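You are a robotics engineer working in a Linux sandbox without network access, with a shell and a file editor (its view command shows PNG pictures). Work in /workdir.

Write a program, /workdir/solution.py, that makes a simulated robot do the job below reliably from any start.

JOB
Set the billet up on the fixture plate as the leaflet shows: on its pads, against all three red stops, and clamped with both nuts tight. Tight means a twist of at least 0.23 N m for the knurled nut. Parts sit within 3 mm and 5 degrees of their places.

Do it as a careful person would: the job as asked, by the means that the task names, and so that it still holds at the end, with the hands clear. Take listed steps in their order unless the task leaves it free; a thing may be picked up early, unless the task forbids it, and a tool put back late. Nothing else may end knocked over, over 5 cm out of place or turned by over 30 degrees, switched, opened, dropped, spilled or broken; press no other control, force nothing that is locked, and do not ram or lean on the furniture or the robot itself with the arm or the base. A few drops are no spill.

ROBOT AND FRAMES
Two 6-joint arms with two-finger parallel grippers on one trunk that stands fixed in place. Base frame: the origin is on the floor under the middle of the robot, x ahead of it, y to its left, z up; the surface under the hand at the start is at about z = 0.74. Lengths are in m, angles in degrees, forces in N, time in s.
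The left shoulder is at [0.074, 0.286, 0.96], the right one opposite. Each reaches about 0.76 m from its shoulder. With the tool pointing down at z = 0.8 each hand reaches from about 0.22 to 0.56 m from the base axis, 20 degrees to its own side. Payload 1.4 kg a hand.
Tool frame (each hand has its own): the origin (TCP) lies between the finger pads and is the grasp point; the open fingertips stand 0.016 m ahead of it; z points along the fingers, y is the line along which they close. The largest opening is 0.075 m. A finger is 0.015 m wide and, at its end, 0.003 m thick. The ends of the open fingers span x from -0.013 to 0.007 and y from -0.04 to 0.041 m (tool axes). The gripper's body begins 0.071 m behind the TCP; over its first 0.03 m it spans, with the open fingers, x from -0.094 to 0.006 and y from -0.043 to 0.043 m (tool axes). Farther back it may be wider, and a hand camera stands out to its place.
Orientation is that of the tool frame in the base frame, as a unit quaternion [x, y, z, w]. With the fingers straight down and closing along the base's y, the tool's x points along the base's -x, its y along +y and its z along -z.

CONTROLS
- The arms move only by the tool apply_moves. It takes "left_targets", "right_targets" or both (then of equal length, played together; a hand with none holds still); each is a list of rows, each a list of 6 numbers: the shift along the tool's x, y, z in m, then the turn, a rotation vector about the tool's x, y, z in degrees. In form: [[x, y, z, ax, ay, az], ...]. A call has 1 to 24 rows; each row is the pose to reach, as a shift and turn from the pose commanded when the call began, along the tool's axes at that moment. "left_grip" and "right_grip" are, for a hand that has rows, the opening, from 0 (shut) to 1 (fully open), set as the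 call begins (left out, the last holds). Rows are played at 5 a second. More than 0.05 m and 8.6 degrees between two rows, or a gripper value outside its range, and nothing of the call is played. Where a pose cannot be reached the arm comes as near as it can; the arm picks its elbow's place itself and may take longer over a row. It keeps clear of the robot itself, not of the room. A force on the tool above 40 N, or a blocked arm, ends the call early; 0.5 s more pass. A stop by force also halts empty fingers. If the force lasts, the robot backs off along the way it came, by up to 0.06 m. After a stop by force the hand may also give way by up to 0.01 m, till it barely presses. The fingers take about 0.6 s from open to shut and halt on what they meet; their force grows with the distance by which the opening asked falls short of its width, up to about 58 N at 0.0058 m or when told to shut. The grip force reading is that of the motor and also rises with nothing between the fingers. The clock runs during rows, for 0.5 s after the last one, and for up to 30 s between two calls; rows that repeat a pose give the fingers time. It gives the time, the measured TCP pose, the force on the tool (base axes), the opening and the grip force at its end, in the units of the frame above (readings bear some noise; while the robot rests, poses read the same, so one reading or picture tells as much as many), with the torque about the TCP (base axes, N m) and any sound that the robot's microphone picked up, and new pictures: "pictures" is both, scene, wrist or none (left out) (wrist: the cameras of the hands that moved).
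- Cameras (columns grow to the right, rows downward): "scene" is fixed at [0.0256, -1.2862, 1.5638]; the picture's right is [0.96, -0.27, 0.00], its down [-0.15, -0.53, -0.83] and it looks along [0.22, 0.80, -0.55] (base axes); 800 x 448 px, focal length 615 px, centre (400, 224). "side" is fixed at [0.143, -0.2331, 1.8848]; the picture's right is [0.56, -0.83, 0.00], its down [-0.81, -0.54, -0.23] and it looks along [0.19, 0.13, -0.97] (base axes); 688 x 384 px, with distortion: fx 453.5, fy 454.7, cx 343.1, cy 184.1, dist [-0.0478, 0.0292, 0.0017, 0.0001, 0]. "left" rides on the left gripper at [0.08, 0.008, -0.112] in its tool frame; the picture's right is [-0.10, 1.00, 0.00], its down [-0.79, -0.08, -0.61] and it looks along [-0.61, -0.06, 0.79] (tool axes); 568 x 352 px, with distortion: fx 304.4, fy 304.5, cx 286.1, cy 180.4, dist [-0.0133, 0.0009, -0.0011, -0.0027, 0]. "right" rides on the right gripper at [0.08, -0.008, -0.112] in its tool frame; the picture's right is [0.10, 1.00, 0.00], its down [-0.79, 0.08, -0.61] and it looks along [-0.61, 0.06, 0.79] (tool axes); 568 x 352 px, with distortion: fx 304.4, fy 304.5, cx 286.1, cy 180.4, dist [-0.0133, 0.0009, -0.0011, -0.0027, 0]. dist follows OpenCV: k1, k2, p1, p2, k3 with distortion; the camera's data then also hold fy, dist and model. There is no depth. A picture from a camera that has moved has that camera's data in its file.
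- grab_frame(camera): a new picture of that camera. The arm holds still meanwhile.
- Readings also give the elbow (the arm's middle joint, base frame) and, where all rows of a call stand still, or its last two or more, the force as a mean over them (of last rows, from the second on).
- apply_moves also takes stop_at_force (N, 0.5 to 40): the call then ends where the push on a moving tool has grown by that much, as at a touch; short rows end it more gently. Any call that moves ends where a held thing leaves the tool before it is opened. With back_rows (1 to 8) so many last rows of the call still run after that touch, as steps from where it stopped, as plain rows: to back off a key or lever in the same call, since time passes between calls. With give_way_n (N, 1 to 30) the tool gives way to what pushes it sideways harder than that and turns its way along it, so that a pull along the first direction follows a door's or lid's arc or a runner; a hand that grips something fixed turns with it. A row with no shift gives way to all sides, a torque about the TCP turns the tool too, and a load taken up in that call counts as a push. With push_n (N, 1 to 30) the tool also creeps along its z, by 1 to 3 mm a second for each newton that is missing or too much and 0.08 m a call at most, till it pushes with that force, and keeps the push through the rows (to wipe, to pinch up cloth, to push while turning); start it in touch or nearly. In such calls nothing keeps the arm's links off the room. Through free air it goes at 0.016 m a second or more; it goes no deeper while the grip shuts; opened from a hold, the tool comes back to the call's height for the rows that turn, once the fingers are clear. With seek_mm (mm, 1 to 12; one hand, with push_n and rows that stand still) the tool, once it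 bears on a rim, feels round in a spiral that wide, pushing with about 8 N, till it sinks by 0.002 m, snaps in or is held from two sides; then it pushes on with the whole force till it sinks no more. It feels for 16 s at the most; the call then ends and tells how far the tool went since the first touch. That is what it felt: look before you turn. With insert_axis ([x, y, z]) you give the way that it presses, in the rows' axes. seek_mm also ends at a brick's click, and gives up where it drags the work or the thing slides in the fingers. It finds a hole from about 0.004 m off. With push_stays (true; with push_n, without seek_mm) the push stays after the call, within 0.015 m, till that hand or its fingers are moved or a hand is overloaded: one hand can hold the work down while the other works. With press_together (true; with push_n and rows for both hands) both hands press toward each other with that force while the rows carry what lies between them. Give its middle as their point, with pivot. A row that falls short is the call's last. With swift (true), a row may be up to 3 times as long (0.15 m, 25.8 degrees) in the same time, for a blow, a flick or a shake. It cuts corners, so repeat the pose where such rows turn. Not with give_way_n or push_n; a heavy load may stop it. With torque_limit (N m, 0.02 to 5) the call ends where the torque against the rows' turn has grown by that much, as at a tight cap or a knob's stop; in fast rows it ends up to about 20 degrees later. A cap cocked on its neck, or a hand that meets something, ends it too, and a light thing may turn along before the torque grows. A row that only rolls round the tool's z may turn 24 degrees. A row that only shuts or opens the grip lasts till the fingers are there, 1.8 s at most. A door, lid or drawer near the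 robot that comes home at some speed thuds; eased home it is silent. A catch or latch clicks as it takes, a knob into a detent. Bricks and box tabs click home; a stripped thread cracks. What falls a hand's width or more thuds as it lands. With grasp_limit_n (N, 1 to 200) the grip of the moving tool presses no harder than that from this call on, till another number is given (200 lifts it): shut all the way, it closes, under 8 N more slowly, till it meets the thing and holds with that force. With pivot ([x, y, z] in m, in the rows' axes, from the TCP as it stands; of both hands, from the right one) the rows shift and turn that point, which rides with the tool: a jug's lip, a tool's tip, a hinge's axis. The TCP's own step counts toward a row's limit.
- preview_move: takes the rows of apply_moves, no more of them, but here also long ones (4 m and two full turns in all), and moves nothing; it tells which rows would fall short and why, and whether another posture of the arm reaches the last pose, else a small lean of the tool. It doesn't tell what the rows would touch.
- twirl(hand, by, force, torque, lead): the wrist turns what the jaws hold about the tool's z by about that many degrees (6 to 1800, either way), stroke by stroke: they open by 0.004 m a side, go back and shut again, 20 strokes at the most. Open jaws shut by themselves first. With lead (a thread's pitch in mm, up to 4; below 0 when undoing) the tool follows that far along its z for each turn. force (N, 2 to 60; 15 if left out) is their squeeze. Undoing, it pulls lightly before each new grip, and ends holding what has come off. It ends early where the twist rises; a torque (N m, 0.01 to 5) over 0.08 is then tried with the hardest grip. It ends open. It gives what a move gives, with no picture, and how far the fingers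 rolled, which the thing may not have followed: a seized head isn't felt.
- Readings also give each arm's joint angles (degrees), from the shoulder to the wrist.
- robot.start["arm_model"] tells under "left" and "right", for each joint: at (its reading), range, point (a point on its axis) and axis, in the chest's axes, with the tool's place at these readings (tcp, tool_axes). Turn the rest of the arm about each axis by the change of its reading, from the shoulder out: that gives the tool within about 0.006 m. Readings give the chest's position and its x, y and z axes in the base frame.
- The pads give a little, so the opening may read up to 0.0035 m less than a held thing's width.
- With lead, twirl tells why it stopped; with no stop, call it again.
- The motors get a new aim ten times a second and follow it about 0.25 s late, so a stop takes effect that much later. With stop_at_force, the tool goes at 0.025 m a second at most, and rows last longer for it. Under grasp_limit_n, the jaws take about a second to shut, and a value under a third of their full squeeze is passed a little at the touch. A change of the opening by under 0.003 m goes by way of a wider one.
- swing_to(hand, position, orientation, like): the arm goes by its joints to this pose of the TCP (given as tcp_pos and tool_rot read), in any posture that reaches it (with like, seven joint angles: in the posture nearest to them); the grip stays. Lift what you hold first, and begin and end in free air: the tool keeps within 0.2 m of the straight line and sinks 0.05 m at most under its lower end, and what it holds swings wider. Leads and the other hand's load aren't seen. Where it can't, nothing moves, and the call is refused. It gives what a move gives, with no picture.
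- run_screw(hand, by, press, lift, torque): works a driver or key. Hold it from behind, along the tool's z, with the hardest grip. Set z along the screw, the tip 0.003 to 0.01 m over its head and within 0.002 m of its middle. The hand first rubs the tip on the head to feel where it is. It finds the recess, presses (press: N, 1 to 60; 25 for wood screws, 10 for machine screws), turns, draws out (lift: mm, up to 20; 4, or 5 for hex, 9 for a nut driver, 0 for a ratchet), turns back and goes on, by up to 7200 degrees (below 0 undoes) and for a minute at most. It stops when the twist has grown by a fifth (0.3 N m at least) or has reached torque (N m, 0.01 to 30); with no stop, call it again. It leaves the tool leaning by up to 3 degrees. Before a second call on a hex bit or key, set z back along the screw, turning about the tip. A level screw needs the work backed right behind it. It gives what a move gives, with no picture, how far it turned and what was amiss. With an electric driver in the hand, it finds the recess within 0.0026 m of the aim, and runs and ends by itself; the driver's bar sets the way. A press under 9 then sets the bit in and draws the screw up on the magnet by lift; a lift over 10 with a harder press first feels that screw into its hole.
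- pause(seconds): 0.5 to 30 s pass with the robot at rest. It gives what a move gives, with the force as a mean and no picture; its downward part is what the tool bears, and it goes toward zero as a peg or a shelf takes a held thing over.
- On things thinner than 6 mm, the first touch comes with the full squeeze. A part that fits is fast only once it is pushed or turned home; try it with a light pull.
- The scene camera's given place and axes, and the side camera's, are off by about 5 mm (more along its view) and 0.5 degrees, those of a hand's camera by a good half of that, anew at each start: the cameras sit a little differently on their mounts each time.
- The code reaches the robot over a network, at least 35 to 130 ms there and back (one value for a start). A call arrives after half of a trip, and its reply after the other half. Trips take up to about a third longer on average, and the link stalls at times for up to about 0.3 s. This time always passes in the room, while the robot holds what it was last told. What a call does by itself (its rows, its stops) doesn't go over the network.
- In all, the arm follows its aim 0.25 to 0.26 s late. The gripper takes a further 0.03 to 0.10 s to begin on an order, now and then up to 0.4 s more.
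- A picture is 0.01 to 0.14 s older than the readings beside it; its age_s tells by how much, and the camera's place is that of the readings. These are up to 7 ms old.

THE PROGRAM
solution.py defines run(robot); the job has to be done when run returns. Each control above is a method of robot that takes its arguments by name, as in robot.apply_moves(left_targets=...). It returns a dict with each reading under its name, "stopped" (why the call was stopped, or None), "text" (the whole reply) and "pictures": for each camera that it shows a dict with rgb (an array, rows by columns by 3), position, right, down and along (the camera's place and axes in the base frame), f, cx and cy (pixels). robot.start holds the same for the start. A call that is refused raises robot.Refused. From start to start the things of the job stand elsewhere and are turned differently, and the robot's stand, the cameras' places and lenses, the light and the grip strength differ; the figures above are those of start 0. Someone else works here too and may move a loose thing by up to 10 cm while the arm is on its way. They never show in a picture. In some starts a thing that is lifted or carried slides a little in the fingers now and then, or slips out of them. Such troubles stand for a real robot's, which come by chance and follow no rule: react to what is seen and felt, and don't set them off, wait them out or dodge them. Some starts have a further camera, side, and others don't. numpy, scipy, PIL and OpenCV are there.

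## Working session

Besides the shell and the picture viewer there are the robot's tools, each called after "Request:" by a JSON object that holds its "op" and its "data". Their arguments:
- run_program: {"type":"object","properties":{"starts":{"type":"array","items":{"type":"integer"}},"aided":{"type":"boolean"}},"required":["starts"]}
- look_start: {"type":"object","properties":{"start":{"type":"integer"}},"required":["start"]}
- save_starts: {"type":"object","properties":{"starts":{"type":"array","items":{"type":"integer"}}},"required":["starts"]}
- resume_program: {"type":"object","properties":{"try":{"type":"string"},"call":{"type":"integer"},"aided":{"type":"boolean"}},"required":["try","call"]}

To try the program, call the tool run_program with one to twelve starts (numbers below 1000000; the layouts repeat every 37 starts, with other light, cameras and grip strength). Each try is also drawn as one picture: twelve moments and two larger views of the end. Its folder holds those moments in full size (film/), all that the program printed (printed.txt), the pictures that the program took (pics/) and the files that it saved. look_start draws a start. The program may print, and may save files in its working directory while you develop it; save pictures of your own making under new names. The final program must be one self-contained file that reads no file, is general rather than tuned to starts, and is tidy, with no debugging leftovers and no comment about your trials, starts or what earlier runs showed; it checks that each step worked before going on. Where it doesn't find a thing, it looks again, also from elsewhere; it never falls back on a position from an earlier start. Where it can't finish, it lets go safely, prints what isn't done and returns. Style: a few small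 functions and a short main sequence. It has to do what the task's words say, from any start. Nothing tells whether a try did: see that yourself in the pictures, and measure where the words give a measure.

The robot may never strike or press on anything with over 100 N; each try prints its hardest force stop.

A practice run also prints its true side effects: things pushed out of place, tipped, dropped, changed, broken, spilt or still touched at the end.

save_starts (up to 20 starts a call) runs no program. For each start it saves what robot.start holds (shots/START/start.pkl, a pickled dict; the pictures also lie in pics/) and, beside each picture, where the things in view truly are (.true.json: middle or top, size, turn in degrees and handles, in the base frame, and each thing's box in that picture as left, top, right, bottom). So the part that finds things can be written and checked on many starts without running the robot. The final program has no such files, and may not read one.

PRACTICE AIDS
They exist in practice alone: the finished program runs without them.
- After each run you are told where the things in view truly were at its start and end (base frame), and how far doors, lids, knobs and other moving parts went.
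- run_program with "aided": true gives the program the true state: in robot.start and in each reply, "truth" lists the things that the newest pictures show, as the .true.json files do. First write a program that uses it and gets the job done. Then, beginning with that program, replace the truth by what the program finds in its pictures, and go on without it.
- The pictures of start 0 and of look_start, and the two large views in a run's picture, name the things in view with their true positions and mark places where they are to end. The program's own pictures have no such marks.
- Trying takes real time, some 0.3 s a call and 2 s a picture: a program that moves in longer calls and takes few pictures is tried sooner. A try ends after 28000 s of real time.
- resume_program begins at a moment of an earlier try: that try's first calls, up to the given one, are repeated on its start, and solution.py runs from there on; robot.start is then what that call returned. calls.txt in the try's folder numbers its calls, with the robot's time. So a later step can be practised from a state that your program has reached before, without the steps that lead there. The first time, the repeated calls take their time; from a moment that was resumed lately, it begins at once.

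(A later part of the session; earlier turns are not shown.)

```bash
cd /workdir && cat src/d_shapes.py src/e_fit.py src/f_parts.py src/g_find.py
```

```text
# ---------------------------------------------------------------- shapes

class Solid:
    """A convex body (corners in mm): its bounding planes, and points along its edges with the faces that meet there."""

    def __init__(self, corners):
        hull = ConvexHull(np.array(corners) / 1000)
        self.corners, self.planes = hull.points[hull.vertices], np.unique(hull.equations.round(6), axis=0)
        edges = []
        for i, j in zip(np.repeat(np.arange(hull.nsimplex), 3), hull.neighbors.ravel()):
            normals = hull.equations[[i, j], :3]
            if i < j and normals[0] @ normals[1] < 0.9999:
                a, b = hull.points[np.intersect1d(hull.simplices[i], hull.simplices[j])]
                n = max(round(np.linalg.norm(b - a) / 0.003), 1)
                edges += [[a + (b - a) * (k + 0.5) / n, (b - a) / n, *normals] for k in range(n)]
        self.edges, self.faces = np.array(edges), hull.points[hull.simplices]

    def skin(self, pitch):
        """Points all over the surface."""
        points = []
        for face in self.faces:
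            n = int(np.linalg.norm(face - np.roll(face, 1, axis=0), axis=1).max() / pitch) + 1
            points += [np.array([i, j, n - i - j]) / n @ face for i in range(n + 1) for j in range(n + 1 - i)]
        return np.array(points)[np.unique(np.round(np.array(points) * 2 / pitch), axis=0, return_index=True)[1]]

    def distance(self, points):
        """About how far the points lie outside the body."""
        return np.max(points @ self.planes[:, :3].T + self.planes[:, 3], axis=-1)

    def hides(self, points, eye, margin):
        """Which points the body, grown by the margin, hides from the eye."""
        depth, rate = points @ self.planes[:, :3].T + self.planes[:, 3] - margin, (eye - points) @ self.planes[:, :3].T + 1e-12
        crossing = -depth / rate
        return np.where(rate < 0, crossing, 0).max(axis=1, initial=0) < np.where(rate > 0, crossing, 1).min(axis=1)


def rod(diameter, low, high, stretch=0, x=0, y=0):
    """An upright cylinder at x, y, or a slot if stretched along x."""
    ring = [(np.cos(a), np.sin(a)) for a in np.radians(np.arange(7.5, 360, 15))]
    return Solid([(x + (diameter * c + stretch * np.sign(c)) / 2, y + diameter * s / 2, z) for c, s in ring for z in (low, high)])


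def block(xs, ys, zs):
    return Solid(list(itertools.product(xs, ys, zs)))


FINGER_SIDE = [(6.5, 16, 3), (-4.5, 14, 3), (-21.5, -8, 7), (7, -12, 7.5)], [(-21.5, -8, 7), (7, -12, 7.5), (-47.5, -46, 22), (-70, -62, 25), (9, -62, 25), (-70, -80, 25), (9, -80, 25)]
FINGERS = {side: [Solid([(x, side * y, z) for x, z, thick in part for y in (0, thick)]) for part in FINGER_SIDE] for side in (-1, 1)}
PALM = [block((-94, 10), (-50, 50), (-165, -68)), block((-70, 9), (-45, 45), (-85, -60))]
CAMERA = block((58, 100), (-24, 24), (-140, -98))


def hand_solids(opening):
    """The hand's bodies, each with its shift in the tool frame."""
    return [(solid, np.array([0, side * opening / 2, 0])) for side in FINGERS for solid in FINGERS[side]] + [(solid, np.zeros(3)) for solid in PALM]


@functools.lru_cache(maxsize=48)
def hand_mask(view):
    """0 where the hand covers the picture, else 1."""
    mask = np.ones(view.rgb.shape[:2], np.uint8)
    for solid, shift in hand_solids(view.opening):
        corners = np.maximum(solid.corners + shift, [-1, -1, -0.1])
        cv2.fillConvexPoly(mask, cv2.convexHull(view.project(apply(view.tool, corners)).astype(np.int32)), 0)
    return cv2.erode(mask, np.ones((9, 9), np.uint8))


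# ---------------------------------------------------------------- fitting a shape to the edges in pictures

def shown(points, view, blockers):
    """Which points lie in the picture, hidden neither by the hand nor by the blockers."""
    pixels = view.project(points)
    keep = np.all((pixels > 6) & (pixels < np.array(view.rgb.shape[1::-1]) - 6), axis=1)
    hand = [(solid, view.tool @ pose(shift), 0.0006) for solid, shift in hand_solids(view.opening)]
    for solid, where, margin in [(*blocker, -0.0003) for blocker in blockers] + hand:
        keep &= ~solid.hides(apply(inv(where), points), apply(inv(where), view.eye), margin)
    return keep


def outline(shape, place, view, blockers):
    """Points on the edges that the view shows of the shape, and each one's extent in the picture."""
    points, along, *normals = np.concatenate([solid.edges for solid in shape]).transpose(1, 0, 2)
    eye = apply(inv(place), view.eye)
    first, second = (np.sum(normal * (eye - points), axis=1) > 0 for normal in normals)
    keep = (first != second) | (first & (np.sum(normals[0] * normals[1], axis=1) < 0.96))
    points, along = apply(place, points[keep]), along[keep] @ place[:3, :3].T
    keep = shown(points, view, [(solid, place) for solid in shape] + list(blockers))
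    return points[keep], (view.project(points + along) - view.project(points))[keep]


def outline_length(shape, place, view, blockers=()):
    return np.linalg.norm(outline(shape, place, view, blockers)[1], axis=1).sum()


def unhidden(shape, place, view, blockers):
    """Whether the blockers leave much of the shape in view."""
    return outline_length(shape, place, view, blockers) > 20 + 0.35 * outline_length(shape, place, view)


def edge_evidence(view, points, extents):
    """For each set of points, how clearly an edge runs through them in the given directions."""
    pixels = view.project(points).astype(np.float32)
    dx, dy = (cv2.remap(slope, pixels, None, cv2.INTER_LINEAR) for slope in view.slopes())
    lengths = np.linalg.norm(extents, axis=1)
    tx, ty = (extents / lengths[:, None]).astype(np.float32).T[..., None]
    across, along = (np.sqrt(np.einsum("ijk,ijk->ij", v, v)) for v in (dx * ty - dy * tx, dx * tx + dy * ty))
    return np.log((across + 0.015) / (0.7 * along + 0.02)) @ lengths / lengths.sum()


def fit(shape, place, view, pivot, shifts, turns=(), blockers=()):
    """The shift and the turn about `pivot`, within those given, that best fit the edges; and how clear these are."""
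    points, extents = outline(shape, place, view, blockers)
    freedoms, best = np.array([np.r_[s, 0, 0, 0] for s in shifts] + [np.r_[0, 0, 0, t] for t in turns]), 0
    if np.linalg.norm(extents, axis=1).sum() < 20:
        return np.zeros(6), 0.0
    random = np.random.default_rng(0)
    for reach in (1, 0.3, 0.15, 0.08, 0.04, 0.02):
        trials = np.clip(best + reach * random.uniform(-1, 1, (100 * len(freedoms) ** 2 if reach == 1 else 60, len(freedoms))), -1, 1)
        trials[0] = best
        moves = trials @ freedoms
        turned = (points - pivot) @ Rotation.from_rotvec(-moves[:, 3:], degrees=True).as_matrix()
        scores = edge_evidence(view, turned + pivot + moves[:, None, :3], extents)
        k = np.argmax(scores - 0.03 * np.sum(trials**2, axis=1))
        best = trials[k]
    return moves[k], scores[k]


def tint(kind, place, view, blockers):
    """For a yellow or red part, how far its body has such a colour in the view (or shines); else 1."""
    points = apply(place, kind.core)
    points = points[shown(points, view, [(solid, place) for solid in kind.shape[1:]] + list(blockers))]
    if len(points) < 15:
        return 1.0
    light, _, warm = tones(cv2.remap(view.rgb, view.project(points).astype(np.float32)[None], None, cv2.INTER_LINEAR))
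    return ramp(np.mean(warm + np.maximum(light - 5.2, 0) > view.arm.table[2] + 0.25), 0.45, 0.9)


def moved(place, pivot, move):
    return pose(pivot) @ twist(move) @ pose(-pivot) @ place


def measure(kind, place, views, reach, slack=(0.02, 0.02, 0.002), blockers=(), held=False):
    """Fits a part in each view. Gives the place where the lines of sight meet, and each view's score for clear edges there."""
    middle = apply(place, [0, 0, kind.height / 2])
    turns = [] if held or kind.round and abs(place[2, 2]) > 0.7 else [UP * reach * (1500 if kind.round else 700)]
    planes = np.array([null_space([middle - view.eye]).T for view in views])
    moves, scores = map(np.array, zip(*(fit(kind.shape, place, view, middle, reach * plane, turns, blockers) for view, plane in zip(views, planes))))
    if kind.warm:
        scores = scores * [tint(kind, moved(place, middle, move), view, blockers) for move, view in zip(moves, views)]
    across, misses = planes.transpose(0, 2, 1) @ planes, 0
    errors = np.array([0.05 * np.sum((view.eye - middle) ** 2) for view in views])
    for _ in range(6):
        weights = np.maximum(scores, 0.01) ** 2 / (errors**2 + misses**2)
        firmness = np.diag(np.power(slack, -2)) + np.tensordot(weights, across, 1)
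        shift = np.linalg.solve(firmness, np.einsum("i,ijk,ik->j", weights, across, moves[:, :3]))
        misses = np.linalg.norm(np.einsum("ijk,ik->ij", across, moves[:, :3] - shift), axis=1)
    spin = np.average(moves[:, 3:], axis=0, weights=weights)
    return moved(place, middle, np.r_[shift, spin]), scores * np.exp(-(misses / (0.003 + errors)) ** 2)


# ---------------------------------------------------------------- the parts and their seats

class Kind:
    """A kind of part; its frame is at the middle of its underside. Sizes are given in mm.

    width: between the fingers; low: height of the fingertips on it; along: where along its length it may be gripped;
    entry: how far over its seat it first has to fit; drop: how far over its seat it is let go;
    seats: x, y, z and turn on the plate; spins: the turns that leave it the same; warm: whether it is yellow or red.
    """

    def __init__(self, name, shape, width=0, low=0, entry=0, seats=(), spins=range(0, 360, 15), along=(0,), drop=0, warm=False):
        self.name, self.shape, self.spins, self.along, self.warm = name, shape, spins, along, warm
        self.width, self.low, self.entry, self.drop = np.array([width, low, entry, drop]) / 1000
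        self.seats = [pose([x, y, z / 1000], turn("z", yaw)) for x, y, z, yaw in seats]
        self.corners = np.concatenate([solid.corners for solid in shape])
        self.skin = np.concatenate([solid.skin(0.008) for solid in shape]) if width else None
        self.core = 0.7 * shape[0].skin(0.005) + 0.3 * shape[0].corners.mean(axis=0) if warm else None
        self.height, self.round = self.corners[:, 2].max(), len(spins) > 2

    def laid(self, spot, tilt, axis=None):
        """The part's place when it rests at this tilt with its main body over the spot. A bar is rolled on its side unless told."""
        axes = turn(axis or ("y" if self.round else "x"), tilt)
        return spot @ pose([*-axes[:2, 2] * self.shape[0].corners[:, 2].mean(), -np.min(self.corners @ axes[2])], axes)

    def like(self, place, other):
        """The same place, with the part turned about its own axis to match another place as far as it is symmetric."""
        spin = inv(place) @ other
        spin = heading([spin[0, 0] + spin[1, 1], spin[1, 0] - spin[0, 1]])
        return place @ pose(rotation=turn("z", spin if self.round else min(self.spins, key=lambda s: abs(wrap(s - spin)))))


def peg(name, width, height, low, holes, **more):
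    return Kind(name, [rod(width, 13, height), rod(8, 0, 13)], width, low, 13, [(*hole, -13, 0) for hole in holes], **more)


STRAP_SIDE = [(-47, 0), (47, 0), (47, 4.5), (32.5, 12), (-47, 12)]
PAD = peg("pad", 16, 27, 17, PAD_HOLES, warm=True)
STOP = peg("stop", 16, 45, 28, STOP_HOLES, along=(0, 7), warm=True)
PILLAR = peg("heel pillar", 20, 57, 39, HEEL_HOLES, along=(0, 8))
BILLET = Kind("billet", [block((-52, 52), (-28, 28), (0, 30))], 56, 14, 18, [(0.005, 0.001, 14, 90)], (0, 180), along=(0, -35, 35))
STRAP = Kind("strap", [Solid([(x, y, z) for x, z in STRAP_SIDE for y in (-13, 13)]), rod(9, 12, 12.1, 4, 5), rod(9, -0.1, 0, 4, 5)], 26, 2.5, 26,
             [(0, -0.085, 44, 90), (0, 0.085, 44, -90)], (0,), along=(-3, -34, 22))
WASHER = Kind("washer", [rod(23, 0, 5), rod(9.5, 5, 5.1)], 23, -2, 14, [(*stud, 56, 0) for stud in STUDS], drop=4)
NUT = Kind("nut", [rod(29.5, 10, 20), rod(16, 0, 10), rod(8.5, 20, 20.1)], 29.5, 8, 9, [(*stud, 61, 0) for stud in STUDS], warm=True)
PEGS = PAD, STOP, PILLAR
STEPS = PAD, STOP, BILLET, PILLAR, STRAP, WASHER, NUT

RACK = Kind("rack", [block((-70, 70), (-70, 70), (0, 20))], 140, 0, 0, [(0, 0, 7, 0)], (0, 180))
STAND = Kind("washer stand", [block((-50, 50), (-22, 22), (0, 6))], 44, 0, 0, [(0, 0, 18, 0)], (0, 180))
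PLATE = Kind("plate", [block((-75, 75), (-150, 150), (-25, 0))]
             + [rod(size, 0, top, y=1000 * y) for _, y in STUDS for size, top in ((15, 7), (8, 70))])
LEAFLET = Kind("leaflet", [block((15 * k - 4, 200), (-215, 215), (0, 26 * k + 20)) for k in range(11)])
TRUNK = Kind("trunk", [block((-100, 168), (-500, 500), (600, 853))] + [rod(100, 800, 1100, x=60, y=y) for y in (-300, 300)])


# ---------------------------------------------------------------- finding the parts

class Thing:
    def __init__(self, kind, place, score=0.0):
        self.kind, self.place, self.score, self.seated = kind, place, score, False

    @property
    def centre(self):
        return apply(self.place, [0, 0, self.kind.height / 2])

    def covers(self, point, margin=0.0):
        """Whether the thing lies at, over or under this point."""
        column = apply(inv(self.place), [[*point[:2], z] for z in np.arange(TABLE, TABLE + 0.12, 0.003)])
        return any(solid.distance(column).min() < margin for solid in self.kind.shape)


def table_colour(views):
    """Light, green and warmth of the table top as one camera shows it."""
    pixels = np.concatenate([np.dstack(tones(v.rgb))[10:120:8, 100:460:8].reshape(-1, 3) for v in views])
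    return np.median(pixels[pixels[:, 1] > np.percentile(pixels[:, 1], 70) - 0.03], axis=0)


@functools.lru_cache(maxsize=48)
def colour_maps(view):
    """How far each pixel has each of the parts' colours; NaN on the hand."""
    light, green, warm = (blur(c, 0.8) - t for c, t in zip(tones(view.rgb), view.arm.table))
    grey = ramp(green, -0.03, -0.09) * ramp(np.abs(warm + 0.02), 0.22, 0.14)
    maps = {"yellow": ramp(warm, 0.3, 0.55) * ramp(green, -0.15, -0.05), "red": ramp(green, -0.2, -0.35) * ramp(warm, 0.3, 0.6),
            "wood": ramp(np.abs(warm - 0.27), 0.17, 0.1) * ramp(np.abs(green + 0.05), 0.1, 0.06),
            "dark": grey * ramp(light, -0.1, -0.4), "grey": grey, "pale": ramp(green, -0.03, -0.07)}
    return {name: np.where(hand_mask(view) > 0, image, np.nan).astype(np.float16) for name, image in maps.items()}


def mosaic(views, colour, centre, half, step):
    """A map of one colour on the level of `centre`, mostly from the views that are nearest."""
    total = weights = 0
    x, y = (np.linspace(c - h, c + h, round(2 * h / step) + 1, dtype=np.float32) for c, h in zip(centre, half))
    for view in views:
        image, eye = view.flat(np.float32(colour_maps(view)[colour]), pose(centre), half, step), np.float32(view.eye)
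        weight = np.isfinite(image) / ((x[:, None] - eye[0]) ** 2 + (y - eye[1]) ** 2 + 0.06) ** 4
        total, weights = total + weight * np.nan_to_num(image), weights + weight
    return total / (weights + 1)


def patches(views, colour, size, centre, half, count, least=0.2):
    """The best matches for a level patch of that colour and size, with their strength."""
    step, band = 0.002, 0.004 + min(size) / 6
    image, n = mosaic(views, colour, centre, half, step), round((np.hypot(*size) / 2 + band) / step)
    grid, yaws, matches = np.dstack(np.mgrid[-n:n + 1, -n:n + 1]) * step, range(0, 180, 6) if max(size) > 0.03 else [0], []
    for yaw in yaws:
        beyond = np.max(np.abs(grid @ turn("z", yaw)[:2, :2]) - np.divide(size, 2), axis=2) if len(yaws) > 1 else np.linalg.norm(grid, axis=2) - size[0] / 2
        inside, around = beyond < 0, (beyond > step / 2) & (beyond < band + step / 2)
        matches.append(cv2.filter2D(image, -1, inside / inside.sum() - around / around.sum()))
    best, found = np.max(matches, axis=0), []
    while len(found) < count and best.max() > least:
        i, j = np.unravel_index(best.argmax(), best.shape)
        yaw = yaws[np.argmax([match[i, j] for match in matches])]
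        found.append((best.max(), pose(centre + [i * step - half[0], j * step - half[1], 0], turn("z", yaw))))
        cv2.circle(best, (int(j), int(i)), round((0.5 * size[0] + 0.4 * size[1]) / step), 0, -1)
    return found


def best_views(views, kind, place, blockers=(), count=4):
    """The nearest views that show the thing clear of the hand and of the blockers."""
    corners, good = apply(place, kind.corners), []
    for view in sorted(views, key=lambda v: np.linalg.norm(v.eye - place[:3, 3])):
        pixels = view.project(corners).astype(np.float32)[None]
        if len(good) < count and cv2.remap(hand_mask(view), pixels, None, cv2.INTER_NEAREST).mean() > (0.7 if kind.round else 0.5):
            if not blockers or unhidden(kind.shape, place, view, blockers):
                good.append(view)
    return good


def silhouettes(views, kind, resting, centre, half, count):
    """The best matches for the edges of a part that rests in this pose, shifted about; with their strength."""
    step, n, found = 0.002, 15, []
    grid = np.dstack([*np.mgrid[-n:n, -n:n] * step, np.zeros((2 * n, 2 * n))]).reshape(-1, 1, 3)
    for x, y in itertools.product(*(np.arange(c - h + n * step, c + h, 2 * n * step) for c, h in zip(centre, half))):
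        place = pose([x, y, 0]) @ resting
        outlines = [(view, *outline(kind.shape, place, view, ())) for view in best_views(views, kind, place)]
        maps = [edge_evidence(view, points + grid, extents).reshape(2 * n, -1) for view, points, extents in outlines if len(points) > 10]
        if len(maps) > 1:
            match = np.mean([cv2.dilate(image, np.ones((3, 3))) for image in maps], axis=0).ravel()
            found.append((match.max(), pose(grid[match.argmax(), 0] + [x, y, 0], turn("z", heading(resting[:, 1]) - 90))))
    return sorted(found, key=lambda f: -f[0])[:count]


def best_posture(kind, spot, tilts, views, blockers):
    """Of the ways in which a part may rest at this spot, the one with the most edges in the views, and its score."""
    def tried(place, seeing):
        place, scores = measure(kind, place, seeing, 0.007, blockers=blockers)
        return (scores - 0.6) @ [outline_length(kind.shape, place, view, blockers) for view in seeing], place, scores.mean()

    yaws = (range(0, 360, 24) if kind in (PAD, NUT) else (0, 180)) if tilts[0] % 180 or kind is STRAP else (0,)
    places = [kind.laid(spot @ pose(rotation=turn("z", yaw)), tilt) for tilt in tilts for yaw in yaws]
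    if len(places) > 4:
        places = sorted(places, key=lambda place: -tried(place, views[:1])[0])[:4]
    return max((tried(place, views) for place in places), key=lambda t: t[0])[1:]


SIGNS = {  # for each way of resting: the part's tilts, and the colour, size and height of the patch that it shows
    RACK: [((0,), "wood", (0.14, 0.14), 0.02)],
    STAND: [((0,), "wood", (0.1, 0.044), 0.006)],
    BILLET: [((0,), "grey", (0.104, 0.056), 0.03)],
    STRAP: [((0, 180), "dark", (0.094, 0.026), 0.009), ((90, -90), "dark", (0.094, 0.014), 0.02)],
    NUT: [((0,), "yellow", (0.03, 0.03), 0.017), ((180,), "yellow", (0.03, 0.03), 0.009), ((56, 90), "yellow", (0.026, 0.026), 0.014)],
    STOP: [((0, 180), "red", (0.016, 0.016), 0.036), ((90,), "red", (0.032, 0.016), 0.008)],
    PAD: [((0,), "yellow", (0.016, 0.016), 0.022), ((180,), "yellow", (0.016, 0.016), 0.009), ((90,), "yellow", (0.016, 0.016), 0.008)],
    WASHER: [((0,), "grey", (0.024, 0.024), 0.005)],
    PILLAR: [((0, 180), "grey", (0.02, 0.02), 0.057), ((90,), "grey", (0.044, 0.016), 0.016)],
}


def find_leaflet(views, plate):
    """The leaflet's place, from its pale lower edge beyond the plate."""
    step, half, centre = 0.004, np.array([0.3, 0.45]), np.r_[plate[:2, 3] + [0.3, 0], TABLE]
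    image, grid, found = mosaic(views, "pale", centre, half, step), np.dstack(np.mgrid[-60:61, -60:61]) * step, []
    for yaw in range(-30, 31, 2):
        x, y = (grid @ turn("z", yaw)[:2, :2]).transpose(2, 0, 1)
        inside, around = (x > 0) & (x < 0.03) & (abs(y) < 0.21), (abs(x) < 0.03) & (abs(y) < 0.235)
        match = cv2.filter2D(image, -1, (2.0 * inside - around) / inside.sum())[35:115]
        i, j = np.unravel_index(match.argmax(), match.shape)
        found.append((match.max(), pose(centre + [(i + 35) * step - half[0], j * step - half[1], 0], turn("z", yaw))))
    return Thing(LEAFLET, *max(found, key=lambda f: f[0])[::-1])
```

```bash
cd /workdir && cat src/h_plan.py src/i_bench.py
```

```text
# ---------------------------------------------------------------- planning grasps

GRIP, TIP_CORNERS = np.array([0.0015, 0, 0.012]), np.array([[0.0065, 0, 0.016], [-0.0045, 0, 0.014]])
FINGER_SKIN = np.concatenate([solid.skin(0.006) for solid in FINGERS[1]])
BODY_SKIN = np.concatenate([solid.skin(0.016) for solid in PALM + [CAMERA]])
SIGHT_LINE = np.linspace([0.008, 0, 0], [0.08, 0, -0.112], 16)
GAP = 0.016
RUN_UP = 0.014  # from the fingertips to a thing that they are to push
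TILTS = *range(-55, 65, 5), 62, 64, 65, 66, 68, 70


def span(kind, tool):
    """The width of a part between the fingers; the tool's pose is in the part's frame."""
    return kind.height if abs(tool[2, 1]) > 0.7 else kind.width


def hand_points(opening):
    finger = FINGER_SKIN + [0, opening / 2, 0]
    return np.concatenate([finger, finger * [1, -1, 1]])


class Heights:
    """A map of how high the bodies stand, with each of the margins around them."""

    STEP, CORNER, MARGINS = 0.002, np.array([-0.2, -0.9]), np.array([0.002, 0.004, 0.006, 0.01, 0.016])

    def __init__(self, bodies):
        heights = np.full((600, 900), TABLE, np.float32)
        for solid, place in bodies:
            corners = apply(place, solid.corners)
            mask = np.zeros(heights.shape, np.uint8)
            cv2.fillConvexPoly(mask, cv2.convexHull(self.cells(corners)[:, ::-1].astype(np.int32)), 1)
            heights[mask > 0] = np.maximum(heights[mask > 0], corners[:, 2].max())
        discs = (cv2.getStructuringElement(cv2.MORPH_ELLIPSE, (2 * round(m / self.STEP) + 1,) * 2) for m in self.MARGINS)
        self.maps = np.dstack([cv2.dilate(heights, disc) for disc in discs])

    def cells(self, points):
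        return np.clip(np.round((points[:, :2] - self.CORNER) / self.STEP).astype(int), 0, [599, 899])

    def margin(self, points, over=0.0):
        """The widest margin with which all the points stay that far over everything; 0 if there is none."""
        i, j = self.cells(points).T
        return np.max(self.MARGINS * np.all(self.maps[i, j] < points[:, 2:] - over, axis=0))

    def clearance(self, tool, opening, over=0.001):
        return min(self.margin(apply(tool, hand_points(opening)), over), self.margin(apply(tool, BODY_SKIN), over + 0.002))


@functools.lru_cache(maxsize=20000)
def hold(kind, spin, tilt, flip, along):
    """The tool's pose in the frame of a part that it grips; with a flip of 90 degrees, by its top and underside."""
    if abs(flip) == 90:
        axes = pointing(spin, tilt, flip)
        return pose(UP * kind.height / 2 - axes @ GRIP, axes)
    axes = pointing(spin + flip, tilt)
    tips = max(*((GRIP - TIP_CORNERS) @ axes[2]), 0.003)
    offset = (UP if kind.round else turn("z", spin)[:, 0]) * along / 1000
    return pose(offset + UP * (kind.low + tips) - axes @ GRIP, axes)


class Grasp:
    """A pose of an arm's tool at a part, with the widest gap for which there is room; cost is None if it cannot be."""

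    def __init__(self, arm, tool, width, lift, heights):
        self.arm, self.tool, self.cost = arm, tool, None
        if tool[2, 2] < -0.3 and (room := arm.room(tool)) > 3 and arm.room(raised(tool, lift)) > 2:
            for gap, extra in ((GAP, 0), (GAP / 2, 3)):
                self.opening = min(width + gap, FULL_OPENING)
                if clearance := heights.clearance(tool, self.opening):
                    lean, roll = np.degrees(np.arccos(min(-tool[2, 2], 1))), arm.joints(tool)[5]
                    blind = not heights.margin(apply(tool, SIGHT_LINE), -0.004)
                    self.cost = ((lean / 25) ** 2 + (max(20 - room, 0) / 10) ** 2 + (roll / 100) ** 2 + (0.006 / clearance) ** 2
                                 + extra + 2.5 * blind + 4 * arm.failed_at(tool))
                    break


def grasps(arms, kind, place, heights, lift, skew=(0, 0, 0)):
    """The best grasp of a part at this place, for each arm and way of holding it."""
    best, up = {}, place[2, :3]
    tilts = TILTS if up[2] > 0.9 else range(-180, 180, 5)
    flips = (0, 180) if kind is STRAP else (0,)
    if kind in PEGS and abs(up[2]) < 0.2 or kind is STRAP and abs(up[1]) > 0.5:
        flips += (90, -90)
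    for way in itertools.product(arms, tilts, flips, kind.along, [any(skew)]):
        arm, tilt, flip, along, askew = way
        spins = (heading(up), heading(up) + 180) if kind.round and abs(up[2]) < 0.9 else kind.spins
        if kind.round and tilt >= 60 and up[2] > 0.9:
            spins = round(heading((place[:3, 3] - arm.base) @ place[:3, :3])) + np.arange(-45, 46, 3)
        for spin in spins:
            tool = hold(kind, spin, tilt, flip, along)
            tool = moved(tool, apply(tool, GRIP), np.r_[0, 0, 0, skew]) if askew else tool
            grasp = Grasp(arm, place @ tool, span(kind, tool) + 0.01 * askew, lift, heights)
            if grasp.cost is not None:
                grasp.cost += 1.5 * (along != kind.along[0])
                if way not in best or grasp.cost < best[way].cost:
                    best[way] = grasp
    return best


def pickups(bench, thing):
    """The grasps of a thing where it is, if need be a little high. A long one may be met askew: it lines up as the fingers shut."""
    kind, heights, best = thing.kind, Heights(bench.bodies(thing)), {}
    yaws, rolls = ((0,), (0,)) if kind.round else ((0, -8, 8, -15, 15, -22, 22), (0, -6, 6, -12, 12))
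    variants = itertools.product(yaws, rolls, {0, {BILLET: 0.007, STRAP: 0.0025}.get(kind, kind.drop)})
    for extra, yaw, roll, rise in sorted(((yaw / 7) ** 2 + (roll / 5) ** 2 + 500 * rise, yaw, roll, rise) for yaw, roll, rise in variants):
        if not (roll and rise > 0.005) and extra < min((grasp.cost for grasp in best.values()), default=np.inf) + 4:
            for way, grasp in grasps(bench.arms, kind, raised(thing.place, rise), heights, 0.02, (roll, 0, yaw)).items():
                grasp.cost += extra
                if way not in best or grasp.cost < best[way].cost:
                    best[way] = grasp
    return best


def rests(bench, thing):
    """Places where a part may be put down to be gripped anew, each with its cost. From a leaning one it falls over."""
    kind, heights, spots = thing.kind, Heights(bench.bodies(thing)), []
    ring = np.array([turn("z", a)[0] * r for a in range(0, 360, 15) for r in np.linspace(0.01, max(0.035, kind.corners[:, 0].max() + 0.015), 5)])
    grid = [np.array([x, y, TABLE]) for x in bench.plate[0, 3] + np.arange(-0.125, 0.16, 0.025) for y in np.arange(-0.45, 0.46, 0.025)]
    for spot in sorted(grid, key=lambda p: sum(np.linalg.norm(p - arm.base) ** 4 for arm in bench.arms)):
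        if heights.margin(spot + ring, -0.001) >= 0.006 and all(np.linalg.norm(spot - other) > 0.09 for other in spots):
            spots.append(spot)
    turned = [pose(spot, turn("z", yaw)) for spot in spots[:8] for yaw in range(0, 360, 30)]
    if kind is STRAP and thing.place[2, 2] < 0.9:
        axis, tilts = ("y", (180, 73, -73)) if thing.place[2, 2] < -0.9 else ("x", (48, -48))
        places = [kind.laid(spot, tilt, axis) for spot in turned[:60] for tilt in tilts]
        return [(3, pose(place[:3, 2] * [0.03, 0.03, 0]) @ place) for place in places]
    places = [(6 if kind in PEGS else 3, place) for place in (turned[::12] if kind.round else turned)]
    if kind in PEGS:
        holes = [bench.plate @ seat for peg_kind in PEGS for seat in peg_kind.seats]
        places += [(3, hole) for hole in holes if heights.margin(raised(hole, 0.015)[None, :3, 3]) >= 0.01]
    if kind.round and thing.place[2, 2] < 0.9:
        places += [(3, kind.laid(spot, 90)) for spot in turned]
        places += [(5, kind.laid(spot, 110)) for spot in turned]
    return places


class Move:
    """One carrying of a thing to a place; pick and put are the tool's poses on it at the two ends."""

    def __init__(self, thing, pick, place, put):
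        self.thing, self.arm, self.origin, self.place = thing, pick.arm, thing.place, place
        self.pick, self.put = inv(thing.place) @ pick.tool, inv(raised(place, thing.kind.drop)) @ put.tool
        self.openings, self.width = (pick.opening, put.opening), span(thing.kind, self.pick)


def first_move(bench, thing, starts, seat, ends):
    """The first move on the cheapest route of a thing to a seat, straight or by way of rests. What is met askew needs a rest."""
    kind, onward = thing.kind, {way: (grasp.cost, seat, grasp) for way, grasp in ends.items()}
    cheapest = lambda ways: min([(ways[w].cost + onward[w][0], w) for w in ways if w in onward], key=lambda c: c[0], default=(np.inf, None))
    if cheapest(starts)[0] > 9:
        heights = Heights(bench.bodies(thing))
        stops = [(cost, place, grasps(bench.arms, kind, raised(place, kind.drop), heights, 0.02)) for cost, place in rests(bench, thing)]
        for cost, place, ways in stops * 3:
            cost += 10 if kind is STRAP and 0 < place[2, 2] < 0.9 else cheapest(ways)[0]
            for (way, grasp), askew in itertools.product(ways.items(), (False, True)):
                if cost + grasp.cost < onward.get((*way[:4], askew), [np.inf])[0]:
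                    onward[(*way[:4], askew)] = cost + grasp.cost, place, grasp
    cost, way = cheapest(starts)
    if way is None:
        return None
    note("plan", kind.name, way[0].side, way[1:], round(starts[way].cost, 1), round(cost, 1), "direct" if onward[way][1] is seat else np.round(onward[way][1][:3, [3, 2]].T, 2).tolist())
    return Move(thing, starts[way], *onward[way][1:])


def plan(bench, kind):
    """Pairs the loose parts of a kind with the free seats, and gives the next move."""
    things, seats = bench.loose(kind), bench.free_seats(kind)
    starts = [pickups(bench, thing) for thing in things]
    near = lambda seat: next((thing for thing in things if thing.covers(seat[:3, 3], 0.004)), None)
    ends = [grasps(bench.arms, kind, raised(seat, kind.drop), Heights(bench.bodies(near(seat))), kind.entry + 0.008) for seat in seats]
    ends = [{way: grasp for way, grasp in ways.items() if kind is not BILLET or way[3] == 0} for ways in ends]
    free = lambda i, j: near(seats[j]) in (None, things[i])
    cost = functools.cache(lambda i, j: min([starts[i][way].cost + ends[j][way].cost for way in starts[i] if way in ends[j]], default=99) if free(i, j) else 999)
    order = min(itertools.permutations(range(len(seats)), len(things)), key=lambda p: sum(cost(*pair) for pair in enumerate(p)))
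    rank = (lambda pair: pair[1]) if kind is NUT else lambda pair: (cost(*pair) < 9, cost(*pair))
    for i, j in sorted(enumerate(order), key=rank):
        if free(i, j) and (move := first_move(bench, things[i], starts[i], seats[j], ends[j])):
            return move
    return None


def pushed(thing, point, shift):
    """The places through which a thing slides and turns when a point of it is pushed so far."""
    places, steps, size = [thing.place], round(np.linalg.norm(shift) / 0.006), np.ptp(thing.kind.corners, axis=0).max()
    for at in point + np.arange(steps)[:, None] * shift / steps:
        lever = (at - apply(places[-1], [0, 0, thing.kind.height / 2])) * [1, 1, 0]
        spin = np.cross(lever, shift / steps) / (lever @ lever + (size / 3) ** 2)
        places.append(pose(shift / steps) @ moved(places[-1], at, np.r_[0, 0, 0, np.degrees(spin)]))
    return places


def plan_push(bench, thing):
    """How shut fingertips may push a thing to where it can be gripped: the arm, its pose beside the thing, and the shift."""
    kind, skin, choices = thing.kind, apply(thing.place, thing.kind.skin), []
    around, others = Heights(bench.bodies()), Heights(bench.bodies(thing))
    for angle, aside, length in itertools.product(range(0, 360, 30), (0, -0.35, 0.35), (0.02, 0.045)):
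        ahead, across = turn("z", angle)[:, :2].T
        lane = skin[np.argsort(np.abs((skin - thing.centre) @ across - aside * np.ptp(skin @ across)))[:len(skin) // 8]]
        point = np.r_[lane[np.argmin(lane @ ahead), :2], skin[:, 2].min() + 0.003]
        places, shift = pushed(thing, point, length * ahead), (length + RUN_UP) * ahead
        if places[-1][0, 3] < min(point[0], bench.plate[0, 3] - 0.05) or not all(others.margin(apply(p, kind.skin), -0.003) for p in places[2:]):
            continue
        tools = [pose(point - RUN_UP * ahead - axes @ TIP_CORNERS.mean(axis=0), axes) for axes in itertools.starmap(pointing, itertools.product(range(0, 360, 30), TILTS[::2]))]
        starts = [Grasp(arm, raised(tool, 0.002), -GAP / 2, 0.01, around) for arm in bench.arms for tool in tools]
        for start in sorted((start for start in starts if start.cost is not None), key=lambda start: start.cost):
            if all(Grasp(start.arm, pose(k * shift) @ start.tool, -GAP / 2, 0.01, others).cost is not None for k in (1, 0.75, 0.5, 0.25)):
                ahead = sorted(grasp.cost for grasp in grasps(bench.arms, kind, raised(places[-1], kind.drop), others, 0.02).values())
                far = min(np.linalg.norm(places[-1][:3, 3] - arm.base) for arm in bench.arms)
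                choices.append((np.mean((ahead + [20] * 3)[:3]) + 60 * far + 0.5 * start.cost, start.arm, start.tool, shift))
                break
    if not choices:
        raise Trouble(f"no way was found to move the {kind.name}")
    note("push plan", *[(round(c[0], 1), c[1].side, np.round(c[3], 3)) for c in sorted(choices, key=lambda c: c[0])[:3]])
    return min(choices, key=lambda choice: choice[0])[1:]


# ---------------------------------------------------------------- the bench and what is on it

TABLE_AREA = np.array([0.51, -0.06]), (0.39, 0.66)
TABLE_EDGE = 0.175  # before the middle of the plate
REACH = 0.8


class Bench:
    """The arms, and what is known of the things before them."""

    def __init__(self, robot):
        self.arms = [Arm(robot, side) for side in ("right", "left")]
        self.things = [Thing(TRUNK, pose())]
        self.misses = []  # kind and point of each part that was looked or felt for in vain

    def of(self, *kinds):
        return [thing for thing in self.things if thing.kind in kinds]

    def loose(self, kind):
        return [thing for thing in self.of(kind) if not thing.seated]

    def free_seats(self, kind):
        seats = [self.plate @ seat for seat in kind.seats]
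        return [seat for seat in seats if not any(thing.seated and thing.covers(seat[:3, 3]) for thing in self.of(kind))]

    @property
    def plate(self):
        return self.of(PLATE)[0].place

    def seat_of(self, thing, height=0.003):
        """The free seat that a thing is in or at most this far over, or None."""
        for seat in self.free_seats(thing.kind):
            seat = thing.kind.like(seat, thing.place)
            miss = np.abs(untwist(inv(seat) @ thing.place))
            shift, angle = (0.0016, 1.4) if thing.kind is BILLET else (0.0026, 3)
            if max(miss[:2]) < shift and miss[2] < height and max(miss[3:]) < angle:
                return seat
        return None

    def misled(self, kind, point):
        """How often a part of this kind was sought here in vain."""
        return sum(other is kind and np.linalg.norm(where[:2] - point[:2]) < 0.012 for other, where in self.misses)

    def bodies(self, without=None):
        return [(solid, thing.place) for thing in self.things if thing is not without for solid in thing.kind.shape]

    def blockers(self, point, kind):
        """The bodies that may hide a part of this kind at this point."""
        near = [thing for thing in self.things if thing.kind is not kind and thing.covers(point, 0.07)]
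        return [(solid, thing.place) for thing in near for solid in thing.kind.shape]

    def supports(self, kind, point, tilts):
        """The heights on which a part at this point may rest, each with the tilts possible there; and whether that is its seat."""
        seats = [(seat, 0.012 if kind in (STRAP, BILLET) else 0.005, True) for seat in self.free_seats(kind) if kind in STEPS]
        seats += [(self.plate @ seat, 0.005, False) for other in PEGS if kind in PEGS for seat in other.seats]
        for seat, reach, own in seats:
            if 0 in tilts and np.linalg.norm(seat[:2, 3] - point[:2]) < reach:
                return [(seat[2, 3], [0])], own
        under = [thing for thing in self.of(PLATE, RACK, STAND, BILLET, STRAP) if thing.covers(point, -0.002) and kind in STEPS and thing.kind is not kind]
        top = max([PLATE_TOP if thing.kind is PLATE else thing.place[2, 3] + thing.kind.height for thing in under], default=TABLE)
        for holder in self.of(RACK if kind in PEGS else STAND if kind is WASHER else None):
            if 0 in tilts and holder.covers(point, 0.014):
                return [((holder.place @ holder.kind.seats[0])[2, 3], [0]), (top, tilts)], False
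        return [(top, tilts)], False


def hints(bench, kind, views, centre, half, count, on_plate):
    """Spots where a part of this kind may be: strength, pose, possible tilts, and the level that it was sought on.

    Colour gives most. Grey parts are also sought by their edges where they have the leaflet or the plate behind them.
    """
    for (tilts, colour, size, height), level in itertools.product(SIGNS[kind], TABLE + np.arange(6 if on_plate else 2) * 0.02):
        yield from ((*hint, tilts, level) for hint in patches(views, colour, size, np.r_[centre[:2], level + height], half, count))
    if kind is PILLAR:
        yield from ((*hint, (0, 180), TABLE) for hint in silhouettes(views, kind, raised(pose(), TABLE), centre, half, count))
    if on_plate and kind in (PILLAR, WASHER):
        low, high = np.maximum(centre[:2] - half, bench.plate[:2, 3] - (0.08, 0.15)), np.minimum(centre[:2] + half, bench.plate[:2, 3] + (0.08, 0.15))
        ways = [(PLATE_TOP, yaw, 90) for yaw in range(0, 360, 15)] if kind is PILLAR else [(PLATE_TOP + rise, 0, 0) for rise in (0, 0.044, 0.056)]
        for level, yaw, tilt in ways:
            resting = kind.laid(pose(UP * level, turn("z", yaw)), tilt)
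            yield from ((*hint, (tilt,), level) for hint in silhouettes(views, kind, resting, (low + high) / 2, (high - low) / 2, 1 if tilt else count))
    if on_plate:
        yield from ((0.8, seat, (0,), seat[2, 3]) for seat in bench.free_seats(kind))


def candidates(bench, kind, views, centre, half, count, on_plate=False):
    """What looks like this kind in the views around `centre` and is no other known thing; the best first."""
    found = []
    others = [thing for thing in bench.things if (thing.kind is not kind or thing.seated)
              and not (thing.kind in (RACK, STAND) and kind.round) and not (on_plate and thing.kind in (PLATE, BILLET, STRAP) and thing.kind is not kind)]
    for strength, hint, tilts, level in hints(bench, kind, views, centre, half, count, on_plate):
        point = hint[:3, 3]
        supports, own = bench.supports(kind, point, tilts)
        taken = not (own and on_plate) and any(thing.covers(point, 0.003) for thing in others)
        bolt = kind is WASHER and np.min(np.linalg.norm(apply(inv(bench.plate), point)[:2] - BOLTS, axis=1)) < 0.007
        if taken or bolt or kind in STEPS and min(np.linalg.norm((point - arm.base)[:2]) for arm in bench.arms) > REACH:
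            continue
        for z, tilts in supports:
            spot, blockers = pose([*point[:2], z], hint[:3, :3]), bench.blockers(point, kind) * kind.round
            if abs(z - level) < 0.012 and (seeing := best_views(views, kind, kind.laid(spot, tilts[0]), blockers)):
                place, score = best_posture(kind, spot, tilts, seeing, blockers)
                found.append(Thing(kind, place, strength * score * 0.6 ** bench.misled(kind, point)))
    return sorted(found, key=lambda thing: -thing.score)


def take_stock(bench, kind, views, centre, half, on_plate=False):
    """Brings what is known of one kind up to date with these views."""
    wanted = len(bench.free_seats(kind)) if kind in STEPS else 1
    floor = np.clip(bench.plate[0, 3] - TABLE_EDGE - centre[0] + half[0], 0, half[0])
    centre, half = centre[:2] + [floor / 2, 0], (half[0] - floor / 2, half[1])
    known = bench.loose(kind)
    for thing in known:
        blockers = bench.blockers(thing.centre, kind)
        if seeing := best_views(views, kind, thing.place, blockers):
            thing.score = min(thing.score, 0.7 * measure(kind, thing.place, seeing, 0.008, blockers=blockers)[1].max())
    found = candidates(bench, kind, views, centre, half, wanted + (8 if kind.round else 2), on_plate) if wanted else []
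    bench.things = [thing for thing in bench.things if thing not in known]
    for thing in sorted(known + found, key=lambda t: -t.score):
        if len(bench.loose(kind)) < wanted and thing.score > 0.25 and not any(other.covers(thing.centre, 0.006) for other in bench.loose(kind)):
            bench.things.append(thing)
```

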